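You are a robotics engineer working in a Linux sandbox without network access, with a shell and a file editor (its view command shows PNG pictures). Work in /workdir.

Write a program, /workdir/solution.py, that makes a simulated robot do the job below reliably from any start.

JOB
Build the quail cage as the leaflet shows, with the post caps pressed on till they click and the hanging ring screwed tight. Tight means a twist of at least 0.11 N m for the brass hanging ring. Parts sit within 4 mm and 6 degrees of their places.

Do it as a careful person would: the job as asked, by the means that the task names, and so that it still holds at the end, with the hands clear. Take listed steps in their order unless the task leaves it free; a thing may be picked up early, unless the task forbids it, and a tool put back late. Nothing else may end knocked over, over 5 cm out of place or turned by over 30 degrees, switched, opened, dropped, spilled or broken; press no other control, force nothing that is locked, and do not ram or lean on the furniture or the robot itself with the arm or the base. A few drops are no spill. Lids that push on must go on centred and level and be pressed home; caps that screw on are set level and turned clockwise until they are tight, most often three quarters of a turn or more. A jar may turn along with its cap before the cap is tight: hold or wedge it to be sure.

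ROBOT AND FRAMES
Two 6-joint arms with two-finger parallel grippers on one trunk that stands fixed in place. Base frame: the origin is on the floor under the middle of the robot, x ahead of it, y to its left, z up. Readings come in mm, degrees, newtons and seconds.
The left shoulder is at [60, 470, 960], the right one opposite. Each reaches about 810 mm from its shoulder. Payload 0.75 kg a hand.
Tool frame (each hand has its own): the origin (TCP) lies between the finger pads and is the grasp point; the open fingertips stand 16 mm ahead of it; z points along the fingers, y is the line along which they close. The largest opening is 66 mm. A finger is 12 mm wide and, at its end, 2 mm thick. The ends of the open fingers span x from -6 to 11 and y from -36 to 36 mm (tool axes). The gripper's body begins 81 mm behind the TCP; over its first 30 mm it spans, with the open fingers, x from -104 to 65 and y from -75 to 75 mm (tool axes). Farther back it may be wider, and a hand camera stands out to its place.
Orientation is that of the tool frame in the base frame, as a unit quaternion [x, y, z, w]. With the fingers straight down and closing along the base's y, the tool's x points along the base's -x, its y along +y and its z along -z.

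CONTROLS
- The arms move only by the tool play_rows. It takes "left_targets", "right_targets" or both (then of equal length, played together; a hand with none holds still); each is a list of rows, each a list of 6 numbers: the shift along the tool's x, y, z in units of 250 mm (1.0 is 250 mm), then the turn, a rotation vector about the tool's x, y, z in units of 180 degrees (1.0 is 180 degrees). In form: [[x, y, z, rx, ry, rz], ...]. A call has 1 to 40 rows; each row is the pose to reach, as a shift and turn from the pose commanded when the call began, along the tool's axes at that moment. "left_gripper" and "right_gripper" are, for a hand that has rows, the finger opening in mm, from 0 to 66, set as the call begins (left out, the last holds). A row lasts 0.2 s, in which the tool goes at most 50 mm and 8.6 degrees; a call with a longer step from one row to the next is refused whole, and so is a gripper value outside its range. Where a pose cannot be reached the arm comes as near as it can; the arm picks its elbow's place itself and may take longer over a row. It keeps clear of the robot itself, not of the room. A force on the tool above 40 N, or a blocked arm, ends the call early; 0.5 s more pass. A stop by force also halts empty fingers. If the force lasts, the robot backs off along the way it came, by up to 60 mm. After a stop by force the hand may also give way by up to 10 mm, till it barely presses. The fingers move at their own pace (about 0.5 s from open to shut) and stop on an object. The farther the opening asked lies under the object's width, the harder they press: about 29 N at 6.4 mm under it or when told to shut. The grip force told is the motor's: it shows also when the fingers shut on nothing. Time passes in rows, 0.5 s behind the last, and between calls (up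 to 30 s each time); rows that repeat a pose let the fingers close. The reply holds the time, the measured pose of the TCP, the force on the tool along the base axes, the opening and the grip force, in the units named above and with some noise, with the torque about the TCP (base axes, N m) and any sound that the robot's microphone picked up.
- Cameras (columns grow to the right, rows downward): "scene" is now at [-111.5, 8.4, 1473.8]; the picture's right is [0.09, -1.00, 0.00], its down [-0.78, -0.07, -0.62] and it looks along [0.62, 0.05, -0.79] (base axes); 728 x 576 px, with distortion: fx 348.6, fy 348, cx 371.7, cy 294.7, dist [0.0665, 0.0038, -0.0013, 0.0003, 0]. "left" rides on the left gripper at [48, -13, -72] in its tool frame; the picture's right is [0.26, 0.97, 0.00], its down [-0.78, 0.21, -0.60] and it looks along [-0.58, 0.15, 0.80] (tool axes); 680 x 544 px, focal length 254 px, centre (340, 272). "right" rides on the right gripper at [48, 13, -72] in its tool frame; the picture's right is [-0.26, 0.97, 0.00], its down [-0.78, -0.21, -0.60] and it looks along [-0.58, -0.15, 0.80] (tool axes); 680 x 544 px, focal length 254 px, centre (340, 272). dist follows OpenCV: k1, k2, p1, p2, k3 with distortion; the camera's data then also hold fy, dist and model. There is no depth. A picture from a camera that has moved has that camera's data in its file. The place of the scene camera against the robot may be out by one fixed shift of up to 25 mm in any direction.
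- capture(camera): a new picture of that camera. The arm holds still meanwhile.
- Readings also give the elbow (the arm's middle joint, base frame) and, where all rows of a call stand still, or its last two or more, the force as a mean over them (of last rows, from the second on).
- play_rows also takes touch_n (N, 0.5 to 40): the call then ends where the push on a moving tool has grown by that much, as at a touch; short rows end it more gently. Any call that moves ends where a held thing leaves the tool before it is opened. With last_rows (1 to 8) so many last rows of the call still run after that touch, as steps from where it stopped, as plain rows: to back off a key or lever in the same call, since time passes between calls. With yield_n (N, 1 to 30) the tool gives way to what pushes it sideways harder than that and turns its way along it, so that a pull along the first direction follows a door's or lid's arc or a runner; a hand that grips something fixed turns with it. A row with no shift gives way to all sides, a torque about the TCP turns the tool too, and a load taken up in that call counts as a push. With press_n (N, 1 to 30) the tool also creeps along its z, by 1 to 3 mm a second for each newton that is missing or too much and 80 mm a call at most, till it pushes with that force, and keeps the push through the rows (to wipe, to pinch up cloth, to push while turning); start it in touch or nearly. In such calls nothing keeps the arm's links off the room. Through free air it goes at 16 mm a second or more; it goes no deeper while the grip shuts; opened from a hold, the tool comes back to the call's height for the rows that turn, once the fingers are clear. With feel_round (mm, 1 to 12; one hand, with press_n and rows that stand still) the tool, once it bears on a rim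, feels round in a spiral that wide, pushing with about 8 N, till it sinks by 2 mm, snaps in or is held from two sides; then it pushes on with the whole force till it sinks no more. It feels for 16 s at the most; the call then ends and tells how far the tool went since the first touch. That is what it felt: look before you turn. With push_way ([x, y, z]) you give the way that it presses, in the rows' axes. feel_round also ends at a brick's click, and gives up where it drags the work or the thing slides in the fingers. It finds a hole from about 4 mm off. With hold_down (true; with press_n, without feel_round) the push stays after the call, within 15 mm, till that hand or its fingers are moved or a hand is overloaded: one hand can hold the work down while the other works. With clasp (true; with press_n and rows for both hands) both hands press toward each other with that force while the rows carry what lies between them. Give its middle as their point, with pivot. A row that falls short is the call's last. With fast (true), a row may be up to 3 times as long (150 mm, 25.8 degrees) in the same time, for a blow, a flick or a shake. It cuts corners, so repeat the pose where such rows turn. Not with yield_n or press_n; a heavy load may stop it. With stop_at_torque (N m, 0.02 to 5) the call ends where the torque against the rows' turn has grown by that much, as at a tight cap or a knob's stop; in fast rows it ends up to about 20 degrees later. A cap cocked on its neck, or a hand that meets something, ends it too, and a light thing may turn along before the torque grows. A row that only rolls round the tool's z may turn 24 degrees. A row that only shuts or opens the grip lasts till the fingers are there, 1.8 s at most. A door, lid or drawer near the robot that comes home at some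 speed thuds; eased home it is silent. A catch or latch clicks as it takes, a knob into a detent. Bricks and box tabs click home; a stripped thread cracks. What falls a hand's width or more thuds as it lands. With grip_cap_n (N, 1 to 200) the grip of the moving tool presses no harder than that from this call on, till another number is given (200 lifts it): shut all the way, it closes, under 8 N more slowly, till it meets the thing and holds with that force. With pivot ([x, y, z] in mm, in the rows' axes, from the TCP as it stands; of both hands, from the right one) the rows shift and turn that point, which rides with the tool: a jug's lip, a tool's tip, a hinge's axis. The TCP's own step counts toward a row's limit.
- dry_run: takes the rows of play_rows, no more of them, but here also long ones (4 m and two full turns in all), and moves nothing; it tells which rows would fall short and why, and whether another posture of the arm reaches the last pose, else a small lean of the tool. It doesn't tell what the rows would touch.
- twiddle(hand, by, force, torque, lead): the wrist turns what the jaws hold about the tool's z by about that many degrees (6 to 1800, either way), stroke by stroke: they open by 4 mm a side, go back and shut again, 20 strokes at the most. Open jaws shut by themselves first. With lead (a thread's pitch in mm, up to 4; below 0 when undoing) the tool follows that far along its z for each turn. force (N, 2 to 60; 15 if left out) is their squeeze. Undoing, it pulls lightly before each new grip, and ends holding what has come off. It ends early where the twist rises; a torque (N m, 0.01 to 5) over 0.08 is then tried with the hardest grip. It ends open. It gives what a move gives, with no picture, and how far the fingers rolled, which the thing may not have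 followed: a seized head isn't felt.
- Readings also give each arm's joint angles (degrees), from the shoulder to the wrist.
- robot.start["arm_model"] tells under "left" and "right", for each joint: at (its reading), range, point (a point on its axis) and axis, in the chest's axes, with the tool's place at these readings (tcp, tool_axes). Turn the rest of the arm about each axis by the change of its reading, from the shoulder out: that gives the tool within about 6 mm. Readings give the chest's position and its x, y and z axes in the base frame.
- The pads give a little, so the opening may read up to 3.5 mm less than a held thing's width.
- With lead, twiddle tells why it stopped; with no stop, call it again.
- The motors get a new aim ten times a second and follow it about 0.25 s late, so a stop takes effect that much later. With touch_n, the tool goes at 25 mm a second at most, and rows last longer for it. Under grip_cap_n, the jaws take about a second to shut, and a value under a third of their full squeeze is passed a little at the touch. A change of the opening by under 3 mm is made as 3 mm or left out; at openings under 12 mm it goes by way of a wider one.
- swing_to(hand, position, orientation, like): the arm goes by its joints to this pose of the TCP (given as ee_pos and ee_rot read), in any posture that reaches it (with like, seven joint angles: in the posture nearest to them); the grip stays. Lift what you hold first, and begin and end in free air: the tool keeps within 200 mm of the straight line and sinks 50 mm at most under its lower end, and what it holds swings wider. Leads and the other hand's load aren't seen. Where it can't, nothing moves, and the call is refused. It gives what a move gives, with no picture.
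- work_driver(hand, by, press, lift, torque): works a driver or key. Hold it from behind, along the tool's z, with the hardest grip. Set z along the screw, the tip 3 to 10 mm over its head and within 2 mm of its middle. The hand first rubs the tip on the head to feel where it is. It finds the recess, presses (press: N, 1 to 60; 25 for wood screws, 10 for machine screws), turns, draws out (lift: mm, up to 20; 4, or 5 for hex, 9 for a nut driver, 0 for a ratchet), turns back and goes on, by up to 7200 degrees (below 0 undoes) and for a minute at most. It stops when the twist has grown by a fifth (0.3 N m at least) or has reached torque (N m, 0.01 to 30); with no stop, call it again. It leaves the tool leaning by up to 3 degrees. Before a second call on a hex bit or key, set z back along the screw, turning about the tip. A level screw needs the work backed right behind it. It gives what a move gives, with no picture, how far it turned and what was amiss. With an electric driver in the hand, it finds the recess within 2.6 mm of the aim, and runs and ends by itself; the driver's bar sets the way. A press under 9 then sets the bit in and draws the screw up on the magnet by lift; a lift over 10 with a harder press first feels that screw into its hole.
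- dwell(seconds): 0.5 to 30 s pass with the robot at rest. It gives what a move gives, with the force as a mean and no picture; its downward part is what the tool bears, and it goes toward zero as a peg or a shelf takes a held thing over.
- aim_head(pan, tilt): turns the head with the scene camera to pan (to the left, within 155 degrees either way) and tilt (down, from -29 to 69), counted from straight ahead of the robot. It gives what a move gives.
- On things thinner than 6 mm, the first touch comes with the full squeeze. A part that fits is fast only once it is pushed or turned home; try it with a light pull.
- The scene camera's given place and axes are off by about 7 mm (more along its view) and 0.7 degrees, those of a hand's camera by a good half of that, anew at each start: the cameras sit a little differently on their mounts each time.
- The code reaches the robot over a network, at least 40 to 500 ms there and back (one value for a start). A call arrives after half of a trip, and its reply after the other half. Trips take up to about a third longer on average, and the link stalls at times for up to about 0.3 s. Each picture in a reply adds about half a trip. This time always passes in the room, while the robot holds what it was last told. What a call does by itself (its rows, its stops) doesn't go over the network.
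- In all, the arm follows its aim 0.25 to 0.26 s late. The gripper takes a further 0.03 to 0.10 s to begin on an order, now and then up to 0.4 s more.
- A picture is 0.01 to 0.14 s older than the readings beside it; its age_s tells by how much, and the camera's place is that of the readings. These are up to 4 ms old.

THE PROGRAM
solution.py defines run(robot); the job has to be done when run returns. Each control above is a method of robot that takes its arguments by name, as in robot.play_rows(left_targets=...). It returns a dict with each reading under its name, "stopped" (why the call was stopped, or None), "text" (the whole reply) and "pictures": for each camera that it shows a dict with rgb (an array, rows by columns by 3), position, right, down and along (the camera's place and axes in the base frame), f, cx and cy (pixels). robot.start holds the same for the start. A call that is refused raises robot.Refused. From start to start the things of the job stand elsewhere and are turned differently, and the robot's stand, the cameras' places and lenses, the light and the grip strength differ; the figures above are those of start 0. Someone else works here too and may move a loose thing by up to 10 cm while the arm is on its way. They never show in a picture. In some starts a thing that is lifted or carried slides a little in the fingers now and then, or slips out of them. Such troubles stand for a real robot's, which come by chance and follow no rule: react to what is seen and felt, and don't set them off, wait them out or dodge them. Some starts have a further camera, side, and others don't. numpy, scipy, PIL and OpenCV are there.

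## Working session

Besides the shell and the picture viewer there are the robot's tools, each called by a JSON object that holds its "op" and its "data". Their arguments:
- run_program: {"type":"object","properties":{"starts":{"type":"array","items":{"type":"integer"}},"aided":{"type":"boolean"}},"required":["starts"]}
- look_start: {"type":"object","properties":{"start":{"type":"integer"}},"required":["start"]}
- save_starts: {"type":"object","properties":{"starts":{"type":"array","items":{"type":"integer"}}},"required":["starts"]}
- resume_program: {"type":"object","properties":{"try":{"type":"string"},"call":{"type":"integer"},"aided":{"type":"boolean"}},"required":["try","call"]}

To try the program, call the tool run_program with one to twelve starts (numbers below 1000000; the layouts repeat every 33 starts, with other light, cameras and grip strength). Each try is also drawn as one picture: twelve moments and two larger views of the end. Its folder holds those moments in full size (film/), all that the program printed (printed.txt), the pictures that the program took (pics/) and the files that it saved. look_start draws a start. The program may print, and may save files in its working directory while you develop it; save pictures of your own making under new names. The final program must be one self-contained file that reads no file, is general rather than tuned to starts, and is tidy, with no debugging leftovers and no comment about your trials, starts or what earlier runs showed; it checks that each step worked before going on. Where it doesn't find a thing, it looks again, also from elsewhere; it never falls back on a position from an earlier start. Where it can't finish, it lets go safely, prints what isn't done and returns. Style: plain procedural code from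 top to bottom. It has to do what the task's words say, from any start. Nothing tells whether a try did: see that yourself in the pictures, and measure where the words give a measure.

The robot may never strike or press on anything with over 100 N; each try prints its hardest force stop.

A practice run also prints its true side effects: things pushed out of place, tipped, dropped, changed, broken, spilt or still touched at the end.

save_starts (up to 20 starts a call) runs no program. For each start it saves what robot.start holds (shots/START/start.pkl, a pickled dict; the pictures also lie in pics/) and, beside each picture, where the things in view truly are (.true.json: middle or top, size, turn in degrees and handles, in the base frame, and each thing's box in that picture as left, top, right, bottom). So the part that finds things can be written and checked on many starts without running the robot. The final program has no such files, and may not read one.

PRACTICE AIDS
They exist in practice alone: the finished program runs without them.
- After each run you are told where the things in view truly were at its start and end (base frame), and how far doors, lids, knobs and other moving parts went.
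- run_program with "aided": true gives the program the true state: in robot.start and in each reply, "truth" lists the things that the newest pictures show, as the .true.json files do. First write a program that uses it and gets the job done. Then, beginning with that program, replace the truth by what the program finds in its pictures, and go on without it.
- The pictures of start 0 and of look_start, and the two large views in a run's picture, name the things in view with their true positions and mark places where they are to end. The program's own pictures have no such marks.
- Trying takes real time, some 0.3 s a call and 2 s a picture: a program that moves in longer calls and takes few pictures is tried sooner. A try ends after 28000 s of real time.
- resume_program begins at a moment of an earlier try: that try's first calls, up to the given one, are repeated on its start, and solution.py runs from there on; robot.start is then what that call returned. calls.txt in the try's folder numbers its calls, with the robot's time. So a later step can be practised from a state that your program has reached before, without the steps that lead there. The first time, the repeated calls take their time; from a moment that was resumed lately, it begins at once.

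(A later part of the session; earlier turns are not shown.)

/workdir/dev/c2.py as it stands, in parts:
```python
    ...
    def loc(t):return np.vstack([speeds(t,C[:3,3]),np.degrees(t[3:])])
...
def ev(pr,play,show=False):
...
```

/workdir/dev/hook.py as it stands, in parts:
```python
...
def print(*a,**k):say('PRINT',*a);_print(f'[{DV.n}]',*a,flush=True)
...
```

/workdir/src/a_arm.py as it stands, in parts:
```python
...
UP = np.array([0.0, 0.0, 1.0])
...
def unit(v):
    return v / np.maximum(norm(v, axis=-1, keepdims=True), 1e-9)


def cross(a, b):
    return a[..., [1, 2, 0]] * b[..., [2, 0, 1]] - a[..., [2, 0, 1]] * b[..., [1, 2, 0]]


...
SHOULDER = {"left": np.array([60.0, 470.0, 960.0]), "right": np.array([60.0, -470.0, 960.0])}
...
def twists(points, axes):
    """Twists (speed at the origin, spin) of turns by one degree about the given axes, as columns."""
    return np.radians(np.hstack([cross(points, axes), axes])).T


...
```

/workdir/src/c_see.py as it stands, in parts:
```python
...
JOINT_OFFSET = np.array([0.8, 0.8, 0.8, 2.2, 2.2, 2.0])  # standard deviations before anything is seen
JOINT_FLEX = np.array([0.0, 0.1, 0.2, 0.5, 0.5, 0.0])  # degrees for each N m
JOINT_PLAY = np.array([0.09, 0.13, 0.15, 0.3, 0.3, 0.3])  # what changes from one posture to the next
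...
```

```bash
cd /workdir; cat dev/hook.py dev/t2.py dev/off.py dev/c1.py dev/c2.py dev/fake.py dev/tru.py dev/dog.py
```

```text
# ---- development instrumentation (never in the final file)
import pickle,time,traceback,os
np.set_printoptions(precision=2,suppress=True,linewidth=200)
DV=SimpleNamespace(n=0,log=[],truth={},t0=time.time(),quiet=False)
class Proxy:
    def __init__(s,r):s.r=r;s.start=r.start;s.Refused=r.Refused
    def __getattr__(s,k):
        def f(**a):
            r=getattr(s.r,k)(**a);DV.n+=1
            if r.get('truth'):DV.truth=r['truth']
            if r.get('stopped'):say('STOPPED',k,r['stopped'])
            t=r.get('text','')
            for w in('click','thud','crack','sound'):
                if w in t:say('SOUND',[l for l in t.split('\n') if w in l]);break
            return r
        return f
_print=print
def say(*a):
    with open('log.txt','a') as f:_print(f'[{DV.n} {getattr(W,"reply",{}).get("clock",0):.0f}s]',*a,file=f)
def print(*a,**k):say('PRINT',*a);_print(f'[{DV.n}]',*a,flush=True)
def off6(M,G):return np.r_[(M-G)[:3,3],turn_of(M[:3,:3]@G[:3,:3].T)].round(1)
def wrap_(name,after=None,before=None):
    f=globals()[name]
    def g(*a,**k):
        b=before(*a,**k) if before else None
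        r=f(*a,**k)
        if after:after(r,b,*a,**k)
        return r
    globals()[name]=g
def overlay(pic,names=None,sc=1):
    im=cv2.resize(np.clip(pic.rgb,0,255).astype(np.uint8)[:,:,::-1],None,fx=sc,fy=sc,interpolation=cv2.INTER_CUBIC);C=where(pic.eye);w=solids();b=arm_balls_seen(pic.camera)
    for n in names or [n for n in W.bodies if known(n)]:
        v=visible_edges(pic,C,n,where(n),w,b)
        if not len(v.u):continue
        o,c=edge_offsets(pic,v,1.)
        for p,ok in zip(v.u,(c>0)&(abs(o)<1)):cv2.circle(im,tuple(int(a) for a in np.rint((p+.5)*sc-.5)),1 if sc>1 else 0,(0,255,0) if ok else (255,0,255),-1)
    return im
def state():return {k:v for k,v in vars(W).items() if k not in('robot','shapes','grasps','pics','reply')}
def ck(tag):
    pickle.dump((DV.n,state()),open(f'ck_{DV.n}.pkl','wb'));say('CK',tag,'wall %.0f cpu %.0f'%(time.time()-DV.t0,time.process_time()))
def _look(r,b,cams,names):
    say('look',''.join(c[0] for c in cams),' '.join(f"{k.replace(' ','')}={v*100:.0f}" for k,v in r.items() if v is not None),*[f'{n}:{off6(where(n),M)}' for n,M in b[0].items() if abs(off6(where(n),M)).max()>1.5 and len(names)<12])
    for i,p in enumerate(W.pics):
        k=DV.n-len(W.pics)+1+i;cv2.imwrite(f'o_{k:04d}.jpg',overlay(p,list(r),2),[1,75])
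    open(f'st_{DV.n}.pkl','wb').write(pickle.dumps((DV.n,pickle.loads(b[1]),cams,names)))
wrap_('look',_look,lambda cams,names:({n:where(n) for n in names},pickle.dumps(state())))
def _disc(r,b,pic,names):
    new=[n for n in b if known(n)]
    if b:say('  discover',pic.camera,*[f'{n}{where(n)[:3,3].round()}' for n in new],'scans',*DV.scans)
    DV.scans=[]
DV.scans=[]
wrap_('discover',_disc,lambda pic,names:missing(names))
wrap_('scan',lambda r,b,pic,n,s:r[0] and DV.scans.append(f'{n[:3]}{r[0]*100:.0f}'))
def _drive(r,b,hand,path,pace=0,opening=None,free=True):
    a=W.arm[hand];DV.log.append((DV.n,hand,b,a.q.copy(),a.aim.copy(),a.way.copy(),free,a.held,path[-1]-joint_error(hand,path[-1])))
    if not DV.quiet:say(' ',hand[0],forward(hand,path[-1])[:3,3].round(1),'err',off6(where(hand),forward(hand,path[-1])),'F',W.reply[hand+'_force'],'' if free else 'c')
wrap_('drive',_drive,lambda hand,*a,**k:(W.arm[hand].q.copy(),W.arm[hand].aim.copy()))
wrap_('set_fingers',lambda r,b,h,o:say('  fingers',o,W.arm[h].opening,W.reply[h+'_finger_force']))
wrap_('anchor',lambda r,b,h:say('  anchor',h,W.arm[h].q-W.arm[h].aim))
wrap_('plan',lambda c,b,job,*a:say('plan',job.name,c and (c.hand,float(round(c.cost,2)),'tilt',int(np.degrees(np.arccos(-c.grasp.pose[2,2]))+.5),'w',c.grasp.width,c.grasp.point,'drop',c.drop)))
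wrap_('lower',lambda r,b,*a:say('  lowered to %.1f'%r))
wrap_('attempt',None,lambda f,*a:ck(f.__name__+' '+' '.join(str(getattr(x,'name',x)) for x in a)))
def run(robot):
    _dog(DOG);robot=Proxy(robot)
    try:
        if RESUME:
            DV.n,st=pickle.load(open(RESUME,'rb'));vars(W).update(st);W.robot=robot;W.shapes=make_shapes();W.grasps=make_grasps();W.reply=robot.start
        dev_run(robot)
        print('FINISHED')
    except Exception as e:say(traceback.format_exc());print("END",repr(e))
    finally:
        pickle.dump(DV.log,open('log.pkl','wb'));ck('end')
def dev_run(robot):
    STOP=os.environ.get('STOP','@STOP@');DV.quiet=@QUIET@
    if not RESUME:
        begin(robot);survey()
        for h in HANDS:say(h,W.x[W.arm[h].offset],W.x[W.arm[h].flex],W.x[W.bodies[h+' eye'].block])
        say('racks',where('racks')[:2,3],'floor',where('floor')[:2,3],round(yaw_of(where('floor'))),'site',W.site[:2,3],round(yaw_of(W.site)))
    if STOP=='survey':return
    if 'floor' not in W.placed:
        make_room();attempt(draw_floor);W.placed.append('floor')
    if STOP=='floor':return
    build()
# offline helpers on top of the real core
import sys,glob,json,pickle,os,time
os.environ['OMP_NUM_THREADS']='1'
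for f in sorted(glob.glob('/workdir/src/*.py')): exec(compile(open(f).read(),f,'exec'))
np.set_printoptions(precision=2,suppress=True,linewidth=200)
def loadpic(f):
    d=json.load(open(f[:-4]+'.json'));d['rgb']=cv2.imread(f)[:,:,::-1].copy();return d
def truth(st):
    T={}
    for f in sorted(glob.glob(f'/workdir/shots/{st}/pics/*.true.json')):
        for t in json.load(open(f))['things']:T[t['name'],tuple(t['centre'])]=t
    return list(T.values())
def overlay(pic,names=None,sc=1):
    im=cv2.resize(np.clip(pic.rgb,0,255).astype(np.uint8)[:,:,::-1],None,fx=sc,fy=sc,interpolation=cv2.INTER_CUBIC);C=where(pic.eye);w=solids();b=arm_balls_seen(pic.camera)
    for n in names or [n for n in W.bodies if known(n)]:
        v=visible_edges(pic,C,n,where(n),w,b)
        if not len(v.u):continue
        o,c=edge_offsets(pic,v,1.)
        for p,ok in zip(v.u,(c>0)&(abs(o)<1)):cv2.circle(im,tuple(int(a) for a in np.rint((p+.5)*sc-.5)),1 if sc>1 else 0,(0,255,0) if ok else (255,0,255),-1)
    cs=cv2.findContours(cv2.resize(pic.hidden.astype(np.uint8),None,fx=sc,fy=sc),cv2.RETR_LIST,cv2.CHAIN_APPROX_NONE)[0];cv2.drawContours(im,cs,-1,(0,255,255),1)
    return im
def sheet(ims,cols,f='/workdir/v/a.png'):
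    H=max(i.shape[0] for i in ims);Wd=max(i.shape[1] for i in ims);ims=[cv2.copyMakeBorder(i,0,H-i.shape[0],0,Wd-i.shape[1],0) for i in ims]
    while len(ims)%cols:ims.append(ims[0]*0)
    cv2.imwrite(f,np.vstack([np.hstack(ims[i:i+cols]) for i in range(0,len(ims),cols)]))
def rectify(pic,C,o,ax,ay,xr,yr,sc=6,grid=10):
    xs=np.arange(xr[0],xr[1],1/sc);ys=np.arange(yr[1],yr[0],-1/sc);X,Y=np.meshgrid(xs,ys)
    u=project(pic,C,np.array(o)+X[...,None]*np.array(ax)+Y[...,None]*np.array(ay)).astype(np.float32)
    im=np.clip(cv2.remap(pic.rgb,u,None,cv2.INTER_CUBIC)*1.25,0,255).astype(np.uint8)[:,:,::-1].copy();g=im.copy()
    for x in range(-(-xr[0]//grid)*grid,xr[1],grid):k=int(round((x-xr[0])*sc));cv2.line(g,(k,0),(k,9999),(0,255,0),1);cv2.putText(im,str(x),(k+1,10),0,.35,(0,255,255));cv2.putText(g,str(x),(k+1,10),0,.35,(0,255,255))
    for y in range(-(-yr[0]//grid)*grid,yr[1],grid):k=int(round((yr[1]-y)*sc));cv2.line(g,(0,k),(9999,k),(0,255,0),1);cv2.putText(im,str(y),(0,k-1),0,.35,(0,255,255));cv2.putText(g,str(y),(0,k-1),0,.35,(0,255,255))
    return cv2.addWeighted(im,.7,g,.3,0)
def from_truth(st):
    begin(SimpleNamespace(start=pickle.load(open(f'/workdir/shots/{st}/start.pkl','rb'))));T=truth(st);load_truth(T,.3);return T
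def feed(f,opening=66):
    h=f.split('_')[-1][:-4];d=loadpic(f);q=backward(h,camera_pose(d)@inv(W.arm[h].mount));note_joints(h,q);W.arm[h].opening=opening
    o=OTHER[h];W.arm[o].q=np.array([-30,-30,100,0,90,0.])
    return develop(h,d)
exec(open('/workdir/dev/tru.py').read())
def rundir(run):return glob.glob(f'/workdir/runs/{run}')[0] if glob.glob(f'/workdir/runs/{run}') else glob.glob(f'/workdir/runs/{run}*')[0]
def picfiles(d):
    caps=[int(l.split()[0]) for l in open(d+'/calls.txt') if 'capture' in l];fs=[f for f in sorted(glob.glob(d+'/pics/*.png')) if '/000_' not in f]
    return dict(zip(caps[::-1],fs[::-1]))
def serve(d,n,cams):
    F=picfiles(d);P={c:loadpic(F[n-len(cams)+1+i]) for i,c in enumerate(cams)}
    W.robot=SimpleNamespace(capture=lambda camera:dict(pictures=P))
def load_ck(run,n=None):
    d=rundir(run);n=n or max(int(f.split('_')[-1][:-4]) for f in glob.glob(d+'/ck_*.pkl'))
    vars(W).update(pickle.load(open(f'{d}/ck_{n}.pkl','rb'))[1]);W.shapes=make_shapes();W.grasps=make_grasps();W.pics=[]
def load_state(run,n):
    """state saved before the look that ended with call n; redoes that look and returns its shares"""
    d=rundir(run);n,st,cams,names=pickle.load(open(f'{d}/st_{n}.pkl','rb'));vars(W).update(st);W.shapes=make_shapes();W.grasps=make_grasps()
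    serve(d,n,cams);return look(cams,names)
def looks(run):return sorted(int(f.split('_')[-1][:-4]) for f in glob.glob(rundir(run)+'/st_*.pkl'))
def crop(pic,name,R=45,size=300,over=True):
    C=where(pic.eye);m=middle_ball(name,where(name))[0,:3];u0=project(pic,C,m);r=pic.f*R/max((m-C[:3,3])@C[:3,2],30);sc=size/2/r
    im=cv2.warpAffine(np.clip(pic.rgb,0,255).astype(np.uint8)[:,:,::-1].copy(),np.array([[sc,0,size/2-sc*u0[0]],[0,sc,size/2-sc*u0[1]]]),(size,size),flags=cv2.INTER_CUBIC)
    v=visible_edges(pic,C,name,where(name),solids(),arm_balls_seen(pic.camera))
    if len(v.u) and over:
        o,c=edge_offsets(pic,v,1.)
        for u,ok in zip(v.u,(c>0)&(abs(o)<1)):cv2.circle(im,tuple(((u-u0)*sc+size/2).astype(int).tolist()),1,(0,255,0) if ok else (255,0,255),-1)
    return im
exec(open('/workdir/dev/off.py').read())
out=[]
for run in sys.argv[1:]:
  st=int(run.split('start')[1]);T=truth(st)
  for n in looks(run):
    load_state(run,n);p=W.pics[0];h=p.camera;C=where(p.eye);R=where('racks');q=W.arm[h].q.copy();mount=W.arm[h].mount;way=W.arm[h].way.copy()
    load_truth(T,.3);C=where('racks')@inv(R)@C
    for c in CAPS+['ring']:
        if c in W.bodies:W.bodies[c].present=False
    put(p.eye,None,C,[4,4,4,.8,.8,.8]);names=['racks','floor','roof']+list(WELLS)+POSTS+PANELS
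    v=joint_view(p,C,names)
    if len(v.u)<60:continue
    W.x+=search(p,v,-locate(p.eye)[1]);C=where(p.eye);put(p.eye,None,C,[4,4,4,.8,.8,.8])
    sh={k:fit(p,k) for k in names};b=W.bodies[p.eye].block
    good=[v for v in sh.values() if v is not None];out.append((st,n,h,q,way,mount,where(p.eye),W.P[b,b].copy(),np.mean(good)))
pickle.dump(out,open('/workdir/dev/cams.pkl','wb'));print(len(out))
exec(open('/workdir/dev/off.py').read())
D=pickle.load(open('/workdir/dev/cams.pkl','rb'))
def design(h,q,way,mount,x):
    qq=q+x;tool,pts,ax=links(h,qq);C=tool@mount;tw=twists(pts,ax)
    def loc(t):return np.vstack([speeds(t,C[:3,3]),np.degrees(t[3:])])
    Jq=loc(tw);w=weight_on(h,q)
    Jm=np.block([[tool[:3,:3],np.zeros((3,3))],[np.zeros((3,3)),tool[:3,:3]]])
    Jb=loc(np.hstack([np.vstack([np.eye(3),np.zeros((3,3))]),twists(SHOULDER[h],np.eye(3))]))
    Jl=np.vstack([np.c_[unit(pts[2]-pts[1]),unit(pts[3]-pts[2])],np.zeros((3,2))])
    return C,dict(off=Jq,flex=Jq*w,mt=Jm[:,:3],mr=Jm[:,3:],bt=Jb[:,:3],br=Jb[:,3:5],len=Jl,back=Jq*np.sign(w),way=Jq*(way*2-1),gain=Jq*np.radians(q-[0,0,90,0,60,0]),sin=Jq*np.sin(np.radians(q)),cos=Jq*np.cos(np.radians(q)))
def ev(pr,play,show=False):
    L=0;N=0
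    for st in sorted({d[0] for d in D}):
      for h in HANDS:
        ds=[d for d in D if d[0]==st and d[2]==h and d[8]>.55]
        if len(ds)<2:continue
        x=np.zeros(6)
        for it in range(2):
            A=[];y=[];Rs=[]
            for _,n,_,q,way,mount,Ct,P,_ in ds:
                C,J=design(h,q,way,mount,x);A.append(np.hstack([J[k]*pr[k] for k in pr]));y.append(np.r_[(Ct-C)[:3,3],turn_of(Ct[:3,:3]@C[:3,:3].T)]+J['off']@x);Rs.append(P+J['off']*play**2@J['off'].T)
            from scipy.linalg import block_diag
            A=np.vstack(A);y=np.concatenate(y);S=A@A.T+block_diag(*Rs);z=np.linalg.solve(S,y);th=A.T@z;x=th[:6]*pr['off']
        L+=y@z+np.linalg.slogdet(S)[1];N+=len(y)
        if show:
            o=0;s=''
            for k in pr:m=J[k].shape[1];s+=f' {k}{(th[o:o+m]*pr[k]).round(2)}';o+=m
            print(st,h,len(ds),'chi %.1f'%(y@z/len(y)),s)
    return L
base=dict(off=JOINT_OFFSET,mt=5.,mr=.35,flex=JOINT_FLEX)
print('base',ev(base,JOINT_PLAY,True))
for f in(0,.3,.6,1.5,2.5):print('play',f,ev(base,JOINT_PLAY*f))
for k,vs in dict(flex=[0,JOINT_FLEX*3],mr=[.2,.7],bt=[1,3],br=[.1,.3],len=[1,3],back=[.1,.3],way=[.05,.15],gain=[.1,.3,1],sin=[.2,.6],cos=[.2,.6]).items():print(k,[round(ev({**base,k:v},JOINT_PLAY*.6)) for v in vs])
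# a dry kinematic robot, to shake out coding errors:  fake.py start
import sys,pickle,os,glob,json
os.chdir('/tmp');src=open('/workdir/solution.py').read();exec(compile(src,'/workdir/solution.py','exec'))
st=int(sys.argv[1]);T={}
for f in sorted(glob.glob(f'/workdir/shots/{st}/pics/*.true.json')):
    for t in json.load(open(f))['things']:T[t['name'],tuple(t['centre'])]=t
class Fake:
    class Refused(Exception):pass
    def __init__(s):
        s.start=pickle.load(open(f'/workdir/shots/{st}/start.pkl','rb'));s.start['truth']=list(T.values());s.t=0
        s.q={h:joints_read(h,s.start) for h in HANDS};s.c=dict(s.q);s.o={h:66 for h in HANDS};s.w={h:np.zeros(6,int) for h in HANDS}
        s.m={h:inv(forward(h,s.q[h]))@camera_pose(s.start['pictures'][h]) for h in HANDS}
    def rep(s):
        r=dict(stopped=None,text='',clock=s.t)
        for h in HANDS:r.update({h+'_joint angles':np.insert(s.q[h],2,0),h+'_ee_pos':forward(h,s.q[h])[:3,3],h+'_opening':s.o[h],h+'_force':0,h+'_finger_force':0,h+'_wrist_torque':[0,0,0]})
        return r
    def swing_to(s,hand,position,orientation,like):s.c[hand]=np.delete(like,2);return s.rep()
    def dwell(s,seconds):return s.rep()
    def play_rows(s,**a):
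        for h in HANDS:
            if h+'_targets' in a:
                A=last=forward(h,s.c[h])
                for r in a[h+'_targets']:
                    M=A@pose(np.array(r[:3])*250,turn(np.array(r[3:])*180));D=inv(last)@M;last=M;s.t+=.2
                    if norm(D[:3,3])>50 or norm(turn_of(D[:3,:3]))>8.6:raise s.Refused('long row')
                    c=s.c[h]=backward(h,M);l=weight_on(h,c)
                    s.q[h]=np.clip(s.q[h],c+LAG[1]+LAG_LOAD[1]*l,c+LAG[0]+LAG_LOAD[0]*l)
                if h+'_gripper' in a:s.o[h]=a[h+'_gripper'] or DV.width
        s.t+=.8;return s.rep()
    def capture(s,camera):
        d=dict(s.start['pictures'][camera]);s.t+=.5
        if camera in HANDS:C=forward(camera,s.q[camera])@s.m[camera];d.update(position=C[:3,3],right=C[:3,0],down=C[:3,1],along=C[:3,2])
        return dict(pictures={camera:d})
def fit(pic,name,least=0):return .9
def search(*a):return np.zeros(len(W.x))
def overlay(*a):return np.zeros((2,2),np.uint8)
DV.width=30;DV.quiet=True
wrap_('take',None,lambda n,h,g:setattr(DV,'width',g.width))
wrap_('pinch_floor',lambda r,b,w:(setattr(DV,'width',r[1].width),say('pinch',r[0],len(w),r[1].point)))
F=Fake()
if len(sys.argv)>2:
    RESUME=sys.argv[2];s=pickle.load(open(RESUME,'rb'))[1]
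    for h in HANDS:a=s['arm'][h];F.q[h]=a.q;F.c[h]=a.aim;F.o[h]=a.opening;F.m[h]=a.mount
else:
    def hunt(names,hints=(),first=()):
        if first:
            load_truth(F.start['truth']);go_over(HANDS,carry(where('racks'),[[500,0,0.]]),np.ones(1))
            for k,n in enumerate(CAPS+['ring']):put(n,None,flat(300+k*9,-100-70*k if k<4 else 600,TABLE,70*k)@LYING[kind(n)],np.zeros(6))
run(F)
def load_truth(T,s=1.):
    g=[t for t in T if 'gate' in t['name']][0]['centre']
    put('racks',None,flat(g[0]-360,g[1]-260,TABLE),[s,s,0.1,0,0,.05])
    put('leaflet','racks',pose([700,-32,0],turn([0,17,0])),np.zeros(6))
    for k in range(4):put(f'post {k}','racks',POST_SLOTS[k],[.3,.3,.1,.7,.7,1])
    for k,n in enumerate(['gate','door','wall 0','wall 1','wall 2']):put(n,'racks',PANEL_SLOTS[k],[.5,1,.1,.1,.7,.3])
    for t in T:
        n=t['name'];x,y,z=t['centre']
        if 'floor' in n:put('floor',None,flat(x,y,TABLE+30,t['yaw']),[s,s,.1,0,0,s])
        elif 'roof' in n:put('roof',None,flat(x,y,TABLE,t['yaw']),[s,s,.1,0,0,s])
        elif 'cup' in n or 'dish' in n:m='dish' if 'dish' in n else n.split()[0];put(m,None,flat(x,y,TABLE),[s,s,0,0,0,0])
import threading as _th, os as _os, time as _tm, sys as _sy, faulthandler as _fh
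def _dog(limit):
    def bite():
        _tm.sleep(limit); print('WATCHDOG',flush=True); _os._exit(3)
    _th.Thread(target=bite,daemon=True).start()
```

```bash
cd /workdir; cat > dev/c3.py <<'E'
src=open('/workdir/dev/c2.py').read().split("base=dict(")[0];exec(src)
base=dict(off=JOINT_OFFSET,mt=5.,mr=.35,flex=JOINT_FLEX)
for bt in (3,5,8,12):print('bt',bt,[round(ev({**base,'bt':bt},JOINT_PLAY*f)) for f in (.2,.4,.6,1,1.5)])
b2={**base,'bt':6}
ev(b2,JOINT_PLAY*.6,True)
for k,vs in dict(flex=[0,JOINT_FLEX*3],mr=[.2,.7],br=[.1,.3,.6],len=[1,3],back=[.1,.3],way=[.05,.15],gain=[.1,.3,1],sin=[.2,.6],cos=[.2,.6]).items():print(k,[round(ev({**b2,k:v},JOINT_PLAY*.6)) for v in vs])
E
python3 dev/c3.py
```

```text
bt 3 [1120, 863, 768, 721, 743]
bt 5 [1113, 857, 763, 717, 742]
bt 8 [1128, 872, 777, 731, 756]
bt 12 [1150, 893, 798, 752, 777]
0 left 9 chi 1.6  off[ 0.02 -0.92  0.18  0.33 -0.22  0.13] mt[-1.73  2.17  5.41] mr[-0.17  0.54 -0.01] flex[ 0.    0.05  0.1   0.53 -0.02  0.  ] bt[0.95 0.72 1.31]
0 right 9 chi 2.3  off[-0.28 -0.15  0.34  0.12  0.08  0.36] mt[-2.16  2.37 -0.54] mr[-0.37  0.02 -0.  ] flex[ 0.   -0.01 -0.13  0.26  0.65  0.  ] bt[-2.15  1.9   1.96]
2 left 5 chi 2.2  off[ 0.04 -2.72  1.06 -0.38  1.66 -1.95] mt[ 4.12  1.46 -1.7 ] mr[-0.32  0.12  0.05] flex[ 0.    0.11  0.36  0.54 -0.    0.  ] bt[13.85 -6.48  4.37]
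2 right 11 chi 2.0  off[-0.83  0.21  0.34  2.93 -2.12  1.06] mt[-1.82 -0.46  0.65] mr[0.01 0.14 0.03] flex[ 0.   -0.02 -0.08 -0.07  0.34  0.  ] bt[-6.59 -3.17  1.54]
6 left 8 chi 1.9  off[-0.11  0.71 -0.45  0.21  0.15 -2.64] mt[-0.09  0.92 -1.3 ] mr[ 0.57 -0.01  0.08] flex[ 0.   -0.05 -0.07 -0.3  -0.21  0.  ] bt[-1.49  0.07 -3.96]
6 right 8 chi 1.1  off[ 0.37  0.79 -0.12 -2.16 -0.13  0.57] mt[ 3.95  2.71 -3.33] mr[ 0.31 -0.23  0.01] flex[ 0.   -0.05 -0.09  0.6   0.26  0.  ] bt[-2.87  2.57  3.41]
10 left 3 chi 0.9  off[ 1.13 -0.23 -0.09 -4.48  0.38 -2.11] mt[-8.33 -0.54 -1.29] mr[-0.32 -0.06  0.08] flex[ 0.   -0.06  0.12  0.03  0.18  0.  ] bt[ 0.32 -7.9  -4.03]
10 right 3 chi 0.7  off[ 0.31  0.31 -0.1  -1.32  0.48  2.05] mt[-4.81 -0.12  4.89] mr[0.12 0.03 0.06] flex[ 0.    0.06 -0.07  0.03  0.05  0.  ] bt[ 0.96  0.01 -1.76]
19 left 3 chi 4.2  off[ 2.05  0.13  0.19 -4.45  0.79  2.82] mt[-3.97 -0.01  3.7 ] mr[-0.58  0.04 -0.08] flex[ 0.   -0.03 -0.05  0.04  0.5   0.  ] bt[ 3.13 -3.68  3.49]
19 right 3 chi 0.6  off[ 0.29  0.14  0.05  0.17 -1.71  1.2 ] mt[ 2.57  0.96 -2.3 ] mr[0.15 0.22 0.04] flex[ 0.   -0.05  0.02  0.17  0.03  0.  ] bt[-4.04  0.75  0.13]
27 left 4 chi 2.5  off[-0.06 -0.19 -0.7  -0.01  0.67  2.04] mt[ 4.15 -6.59  4.4 ] mr[ 0.65 -0.39 -0.04] flex[ 0.   -0.09  0.23  0.16  0.02  0.  ] bt[-2.15 -3.94  2.95]
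27 right 2 chi 0.8  off[ 0.14 -0.19  0.07 -0.53 -2.39  3.38] mt[ 2.09 -3.74  1.51] mr[-0.07 -0.02  0.12] flex[ 0.   -0.01  0.01  0.06  0.06  0.  ] bt[-10.4   -2.55  -0.24]
flex [783, 798]
mr [777, 776]
br [735, 709, 715]
len [757, 755]
back [768, 782]
way [753, 760]
gain [764, 771, 811]
sin [761, 778]
cos [764, 775]
```

```bash
cd /workdir; cat > dev/c3.py <<'E'
src=open('/workdir/dev/c2.py').read().split("base=dict(")[0]
src=src.replace("return C,dict(","""T=lambda i:loc(twists(pts[i],np.eye(3)))
    Rf=[np.linalg.qr(np.c_[ax[i],ax[j],cross(ax[i],ax[j])])[0] for i,j in((1,0),(3,2),(4,3),(5,4))]
    perp=lambda i,j:np.array([cross(ax[i],ax[j])])
    Jt=np.hstack([loc(twists(pts[i],perp(i,j))) for i,j in((1,0),(4,3),(5,4))]+[loc(twists(pts[2],np.array([unit(pts[2]-pts[1]),cross(unit(pts[2]-pts[1]),ax[1])])))])
    Jw=np.vstack([np.c_[ax[1],ax[4],cross(ax[3],ax[4]),cross(ax[1],ax[3]),cross(ax[0],ax[1])],np.zeros((3,5))])
    mom=cross(pts[3]-pts[1],-UP)/400
    Js=loc(twists(SHOULDER[h],mom[None]))
    return C,dict(tilt=Jt,shift=Jw,sag=Js,""")
exec(src)
b2=dict(off=JOINT_OFFSET,mt=5.,mr=.35,flex=JOINT_FLEX,bt=4,br=.35)
print([round(ev(b2,JOINT_PLAY*f)) for f in (.2,.4,.6,.8,1,1.5)])
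for k,vs in dict(flex=[0,JOINT_FLEX*3],mr=[.2,.7],mt=[3,4],len=[1,3],back=[.1,.3],way=[.05,.15],gain=[.1,.3,1],sin=[.2,.6],cos=[.2,.6],tilt=[.1,.3,.6],shift=[1,3],sag=[.2,.5]).items():print(k,[round(ev({**b2,k:v},JOINT_PLAY*.6)) for v in vs])
for j in range(6):
    r=[]
    for f in(0.2,.6,1.2,2):
        p=JOINT_PLAY*.6;p[j]=JOINT_PLAY[j]*f;r.append(round(ev(b2,p)))
    print('play',j,r)
ev(b2,JOINT_PLAY*.7,True)
E
python3 dev/c3.py
```

```text
[910, 756, 704, 689, 692, 731]
flex [709, 740]
mr [710, 716]
mt [697, 698]
len [701, 705]
back [703, 717]
way [693, 707]
gain [704, 712, 754]
sin [701, 721]
cos [706, 721]
tilt [706, 723, 750]
shift [690, 683]
sag [704, 707]
play 0 [748, 704, 675, 673]
play 1 [746, 704, 695, 709]
play 2 [720, 704, 700, 716]
play 3 [712, 704, 736, 776]
play 4 [779, 704, 707, 737]
play 5 [719, 704, 739, 783]
0 left 9 chi 1.2  off[ 0.02 -1.21  0.24  0.22 -0.12  0.17] mt[-1.36  2.02  4.78] mr[-0.16  0.55 -0.01] flex[ 0.    0.05  0.03 -0.06 -0.02  0.  ] bt[0.35 0.77 0.65] br[0.12 0.44]
0 right 9 chi 1.9  off[-0.28  0.01  0.43 -0.12  0.1   0.41] mt[-2.3   2.56 -0.4 ] mr[-0.35 -0.02 -0.  ] flex[ 0.   -0.01 -0.13  0.31  0.56  0.  ] bt[-2.27  2.72  1.69] br[ 0.37 -0.08]
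2 left 5 chi 2.2  off[-0.   -2.57  1.16 -0.5   1.63 -2.05] mt[ 4.41 -0.44 -2.61] mr[-0.14  0.05  0.06] flex[ 0.    0.1   0.29  0.51 -0.08  0.  ] bt[11.11 -6.85  4.18] br[-0.13  0.35]
2 right 11 chi 1.5  off[-0.9   0.51  0.25  2.7  -2.24  1.04] mt[-1.81 -0.23  0.76] mr[0.04 0.14 0.03] flex[ 0.   -0.01 -0.    0.21  0.46  0.  ] bt[-6.83 -1.77  2.06] br[ 0.46 -0.19]
6 left 8 chi 1.4  off[-0.13  1.01 -0.33  0.34  0.11 -2.68] mt[-0.31  1.35 -1.02] mr[ 0.52 -0.01  0.08] flex[ 0.   -0.05 -0.06 -0.06 -0.29  0.  ] bt[-0.78 -0.23 -3.89] br[-0.1  -0.49]
6 right 8 chi 0.9  off[ 0.38  1.07 -0.12 -2.2  -0.17  0.6 ] mt[ 3.89  2.58 -3.25] mr[ 0.35 -0.19  0.01] flex[ 0.   -0.04 -0.08  0.56  0.22  0.  ] bt[-2.72  2.68  3.32] br[ 0.25 -0.34]
10 left 3 chi 1.0  off[ 1.18 -0.24  0.14 -4.4   0.39 -2.11] mt[-8.41 -0.49 -1.05] mr[-0.3  -0.07  0.08] flex[ 0.   -0.07  0.04  0.01  0.15  0.  ] bt[ 0.44 -7.45 -3.72] br[0.14 0.02]
10 right 3 chi 0.7  off[ 0.3   0.37 -0.09 -1.36  0.45  2.02] mt[-4.86  0.18  5.35] mr[0.09 0.04 0.06] flex[ 0.    0.06 -0.05  0.03  0.04  0.  ] bt[ 0.79 -0.16 -1.06] br[ 0.08 -0.03]
19 left 3 chi 3.9  off[ 2.09 -0.24  0.06 -4.32  0.77  2.74] mt[-3.78 -0.42  4.14] mr[-0.4   0.03 -0.08] flex[ 0.   -0.04 -0.05  0.    0.42  0.  ] bt[ 3.12 -3.13  3.18] br[0.39 0.15]
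19 right 3 chi 0.6  off[ 0.35  0.17  0.08  0.17 -1.73  1.2 ] mt[ 2.05  0.87 -2.43] mr[0.06 0.11 0.04] flex[ 0.   -0.03  0.02  0.07  0.01  0.  ] bt[-3.5   1.04  0.14] br[ 0.22 -0.05]
27 left 4 chi 1.8  off[-0.02 -0.71 -0.49 -0.2   0.86  2.14] mt[ 4.7  -6.81  3.31] mr[ 0.58 -0.39 -0.04] flex[ 0.   -0.04  0.14  0.09 -0.    0.  ] bt[-1.57 -4.08  1.29] br[-0.21  0.42]
27 right 2 chi 1.0  off[ 0.28 -0.2   0.11 -0.6  -2.43  3.49] mt[ 3.27 -5.97  2.07] mr[-0.08 -0.06  0.14] flex[0.   0.   0.02 0.04 0.06 0.  ] bt[-7.65 -2.42  0.29] br[ 0.11 -0.08]
```

```bash
cd /workdir; cat > dev/c4.py <<'E'
exec(open('/workdir/dev/c3.py').read().split("print([round")[0])
P=np.array([.12,.11,.13,.16,.24,.17])
print(round(ev(b2,P)))
for i in range(5):print('shift',i,[round(ev({**b2,'shift':np.eye(5)[i]*v},P)) for v in(2,4)])
for i in range(6):print('way',i,[round(ev({**b2,'way':np.eye(6)[i]*v},P)) for v in(.1,.25)],'gain',[round(ev({**b2,'gain':np.eye(6)[i]*v},P)) for v in(.3,.8)],'back',[round(ev({**b2,'back':np.eye(6)[i]*v},P)) for v in(.1,.3)])
for k,vs in dict(flex=[0,JOINT_FLEX*2],len=[1,3],shift=[1,3],bt=[3,5],br=[.2,.5]).items():print(k,[round(ev({**b2,k:v},P)) for v in vs])
E
python3 dev/c4.py
```

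```text
655
shift 0 [650, 646]
shift 1 [653, 658]
shift 2 [657, 659]
shift 3 [658, 664]
shift 4 [654, 659]
way 0 [663, 677] gain [654, 665] back [655, 655]
way 1 [657, 665] gain [655, 660] back [654, 654]
way 2 [648, 648] gain [656, 663] back [655, 655]
way 3 [658, 667] gain [656, 663] back [654, 658]
way 4 [653, 655] gain [654, 653] back [653, 653]
way 5 [655, 664] gain [670, 687] back [658, 668]
flex [650, 674]
len [655, 661]
shift [651, 654]
bt [659, 656]
br [660, 658]
```

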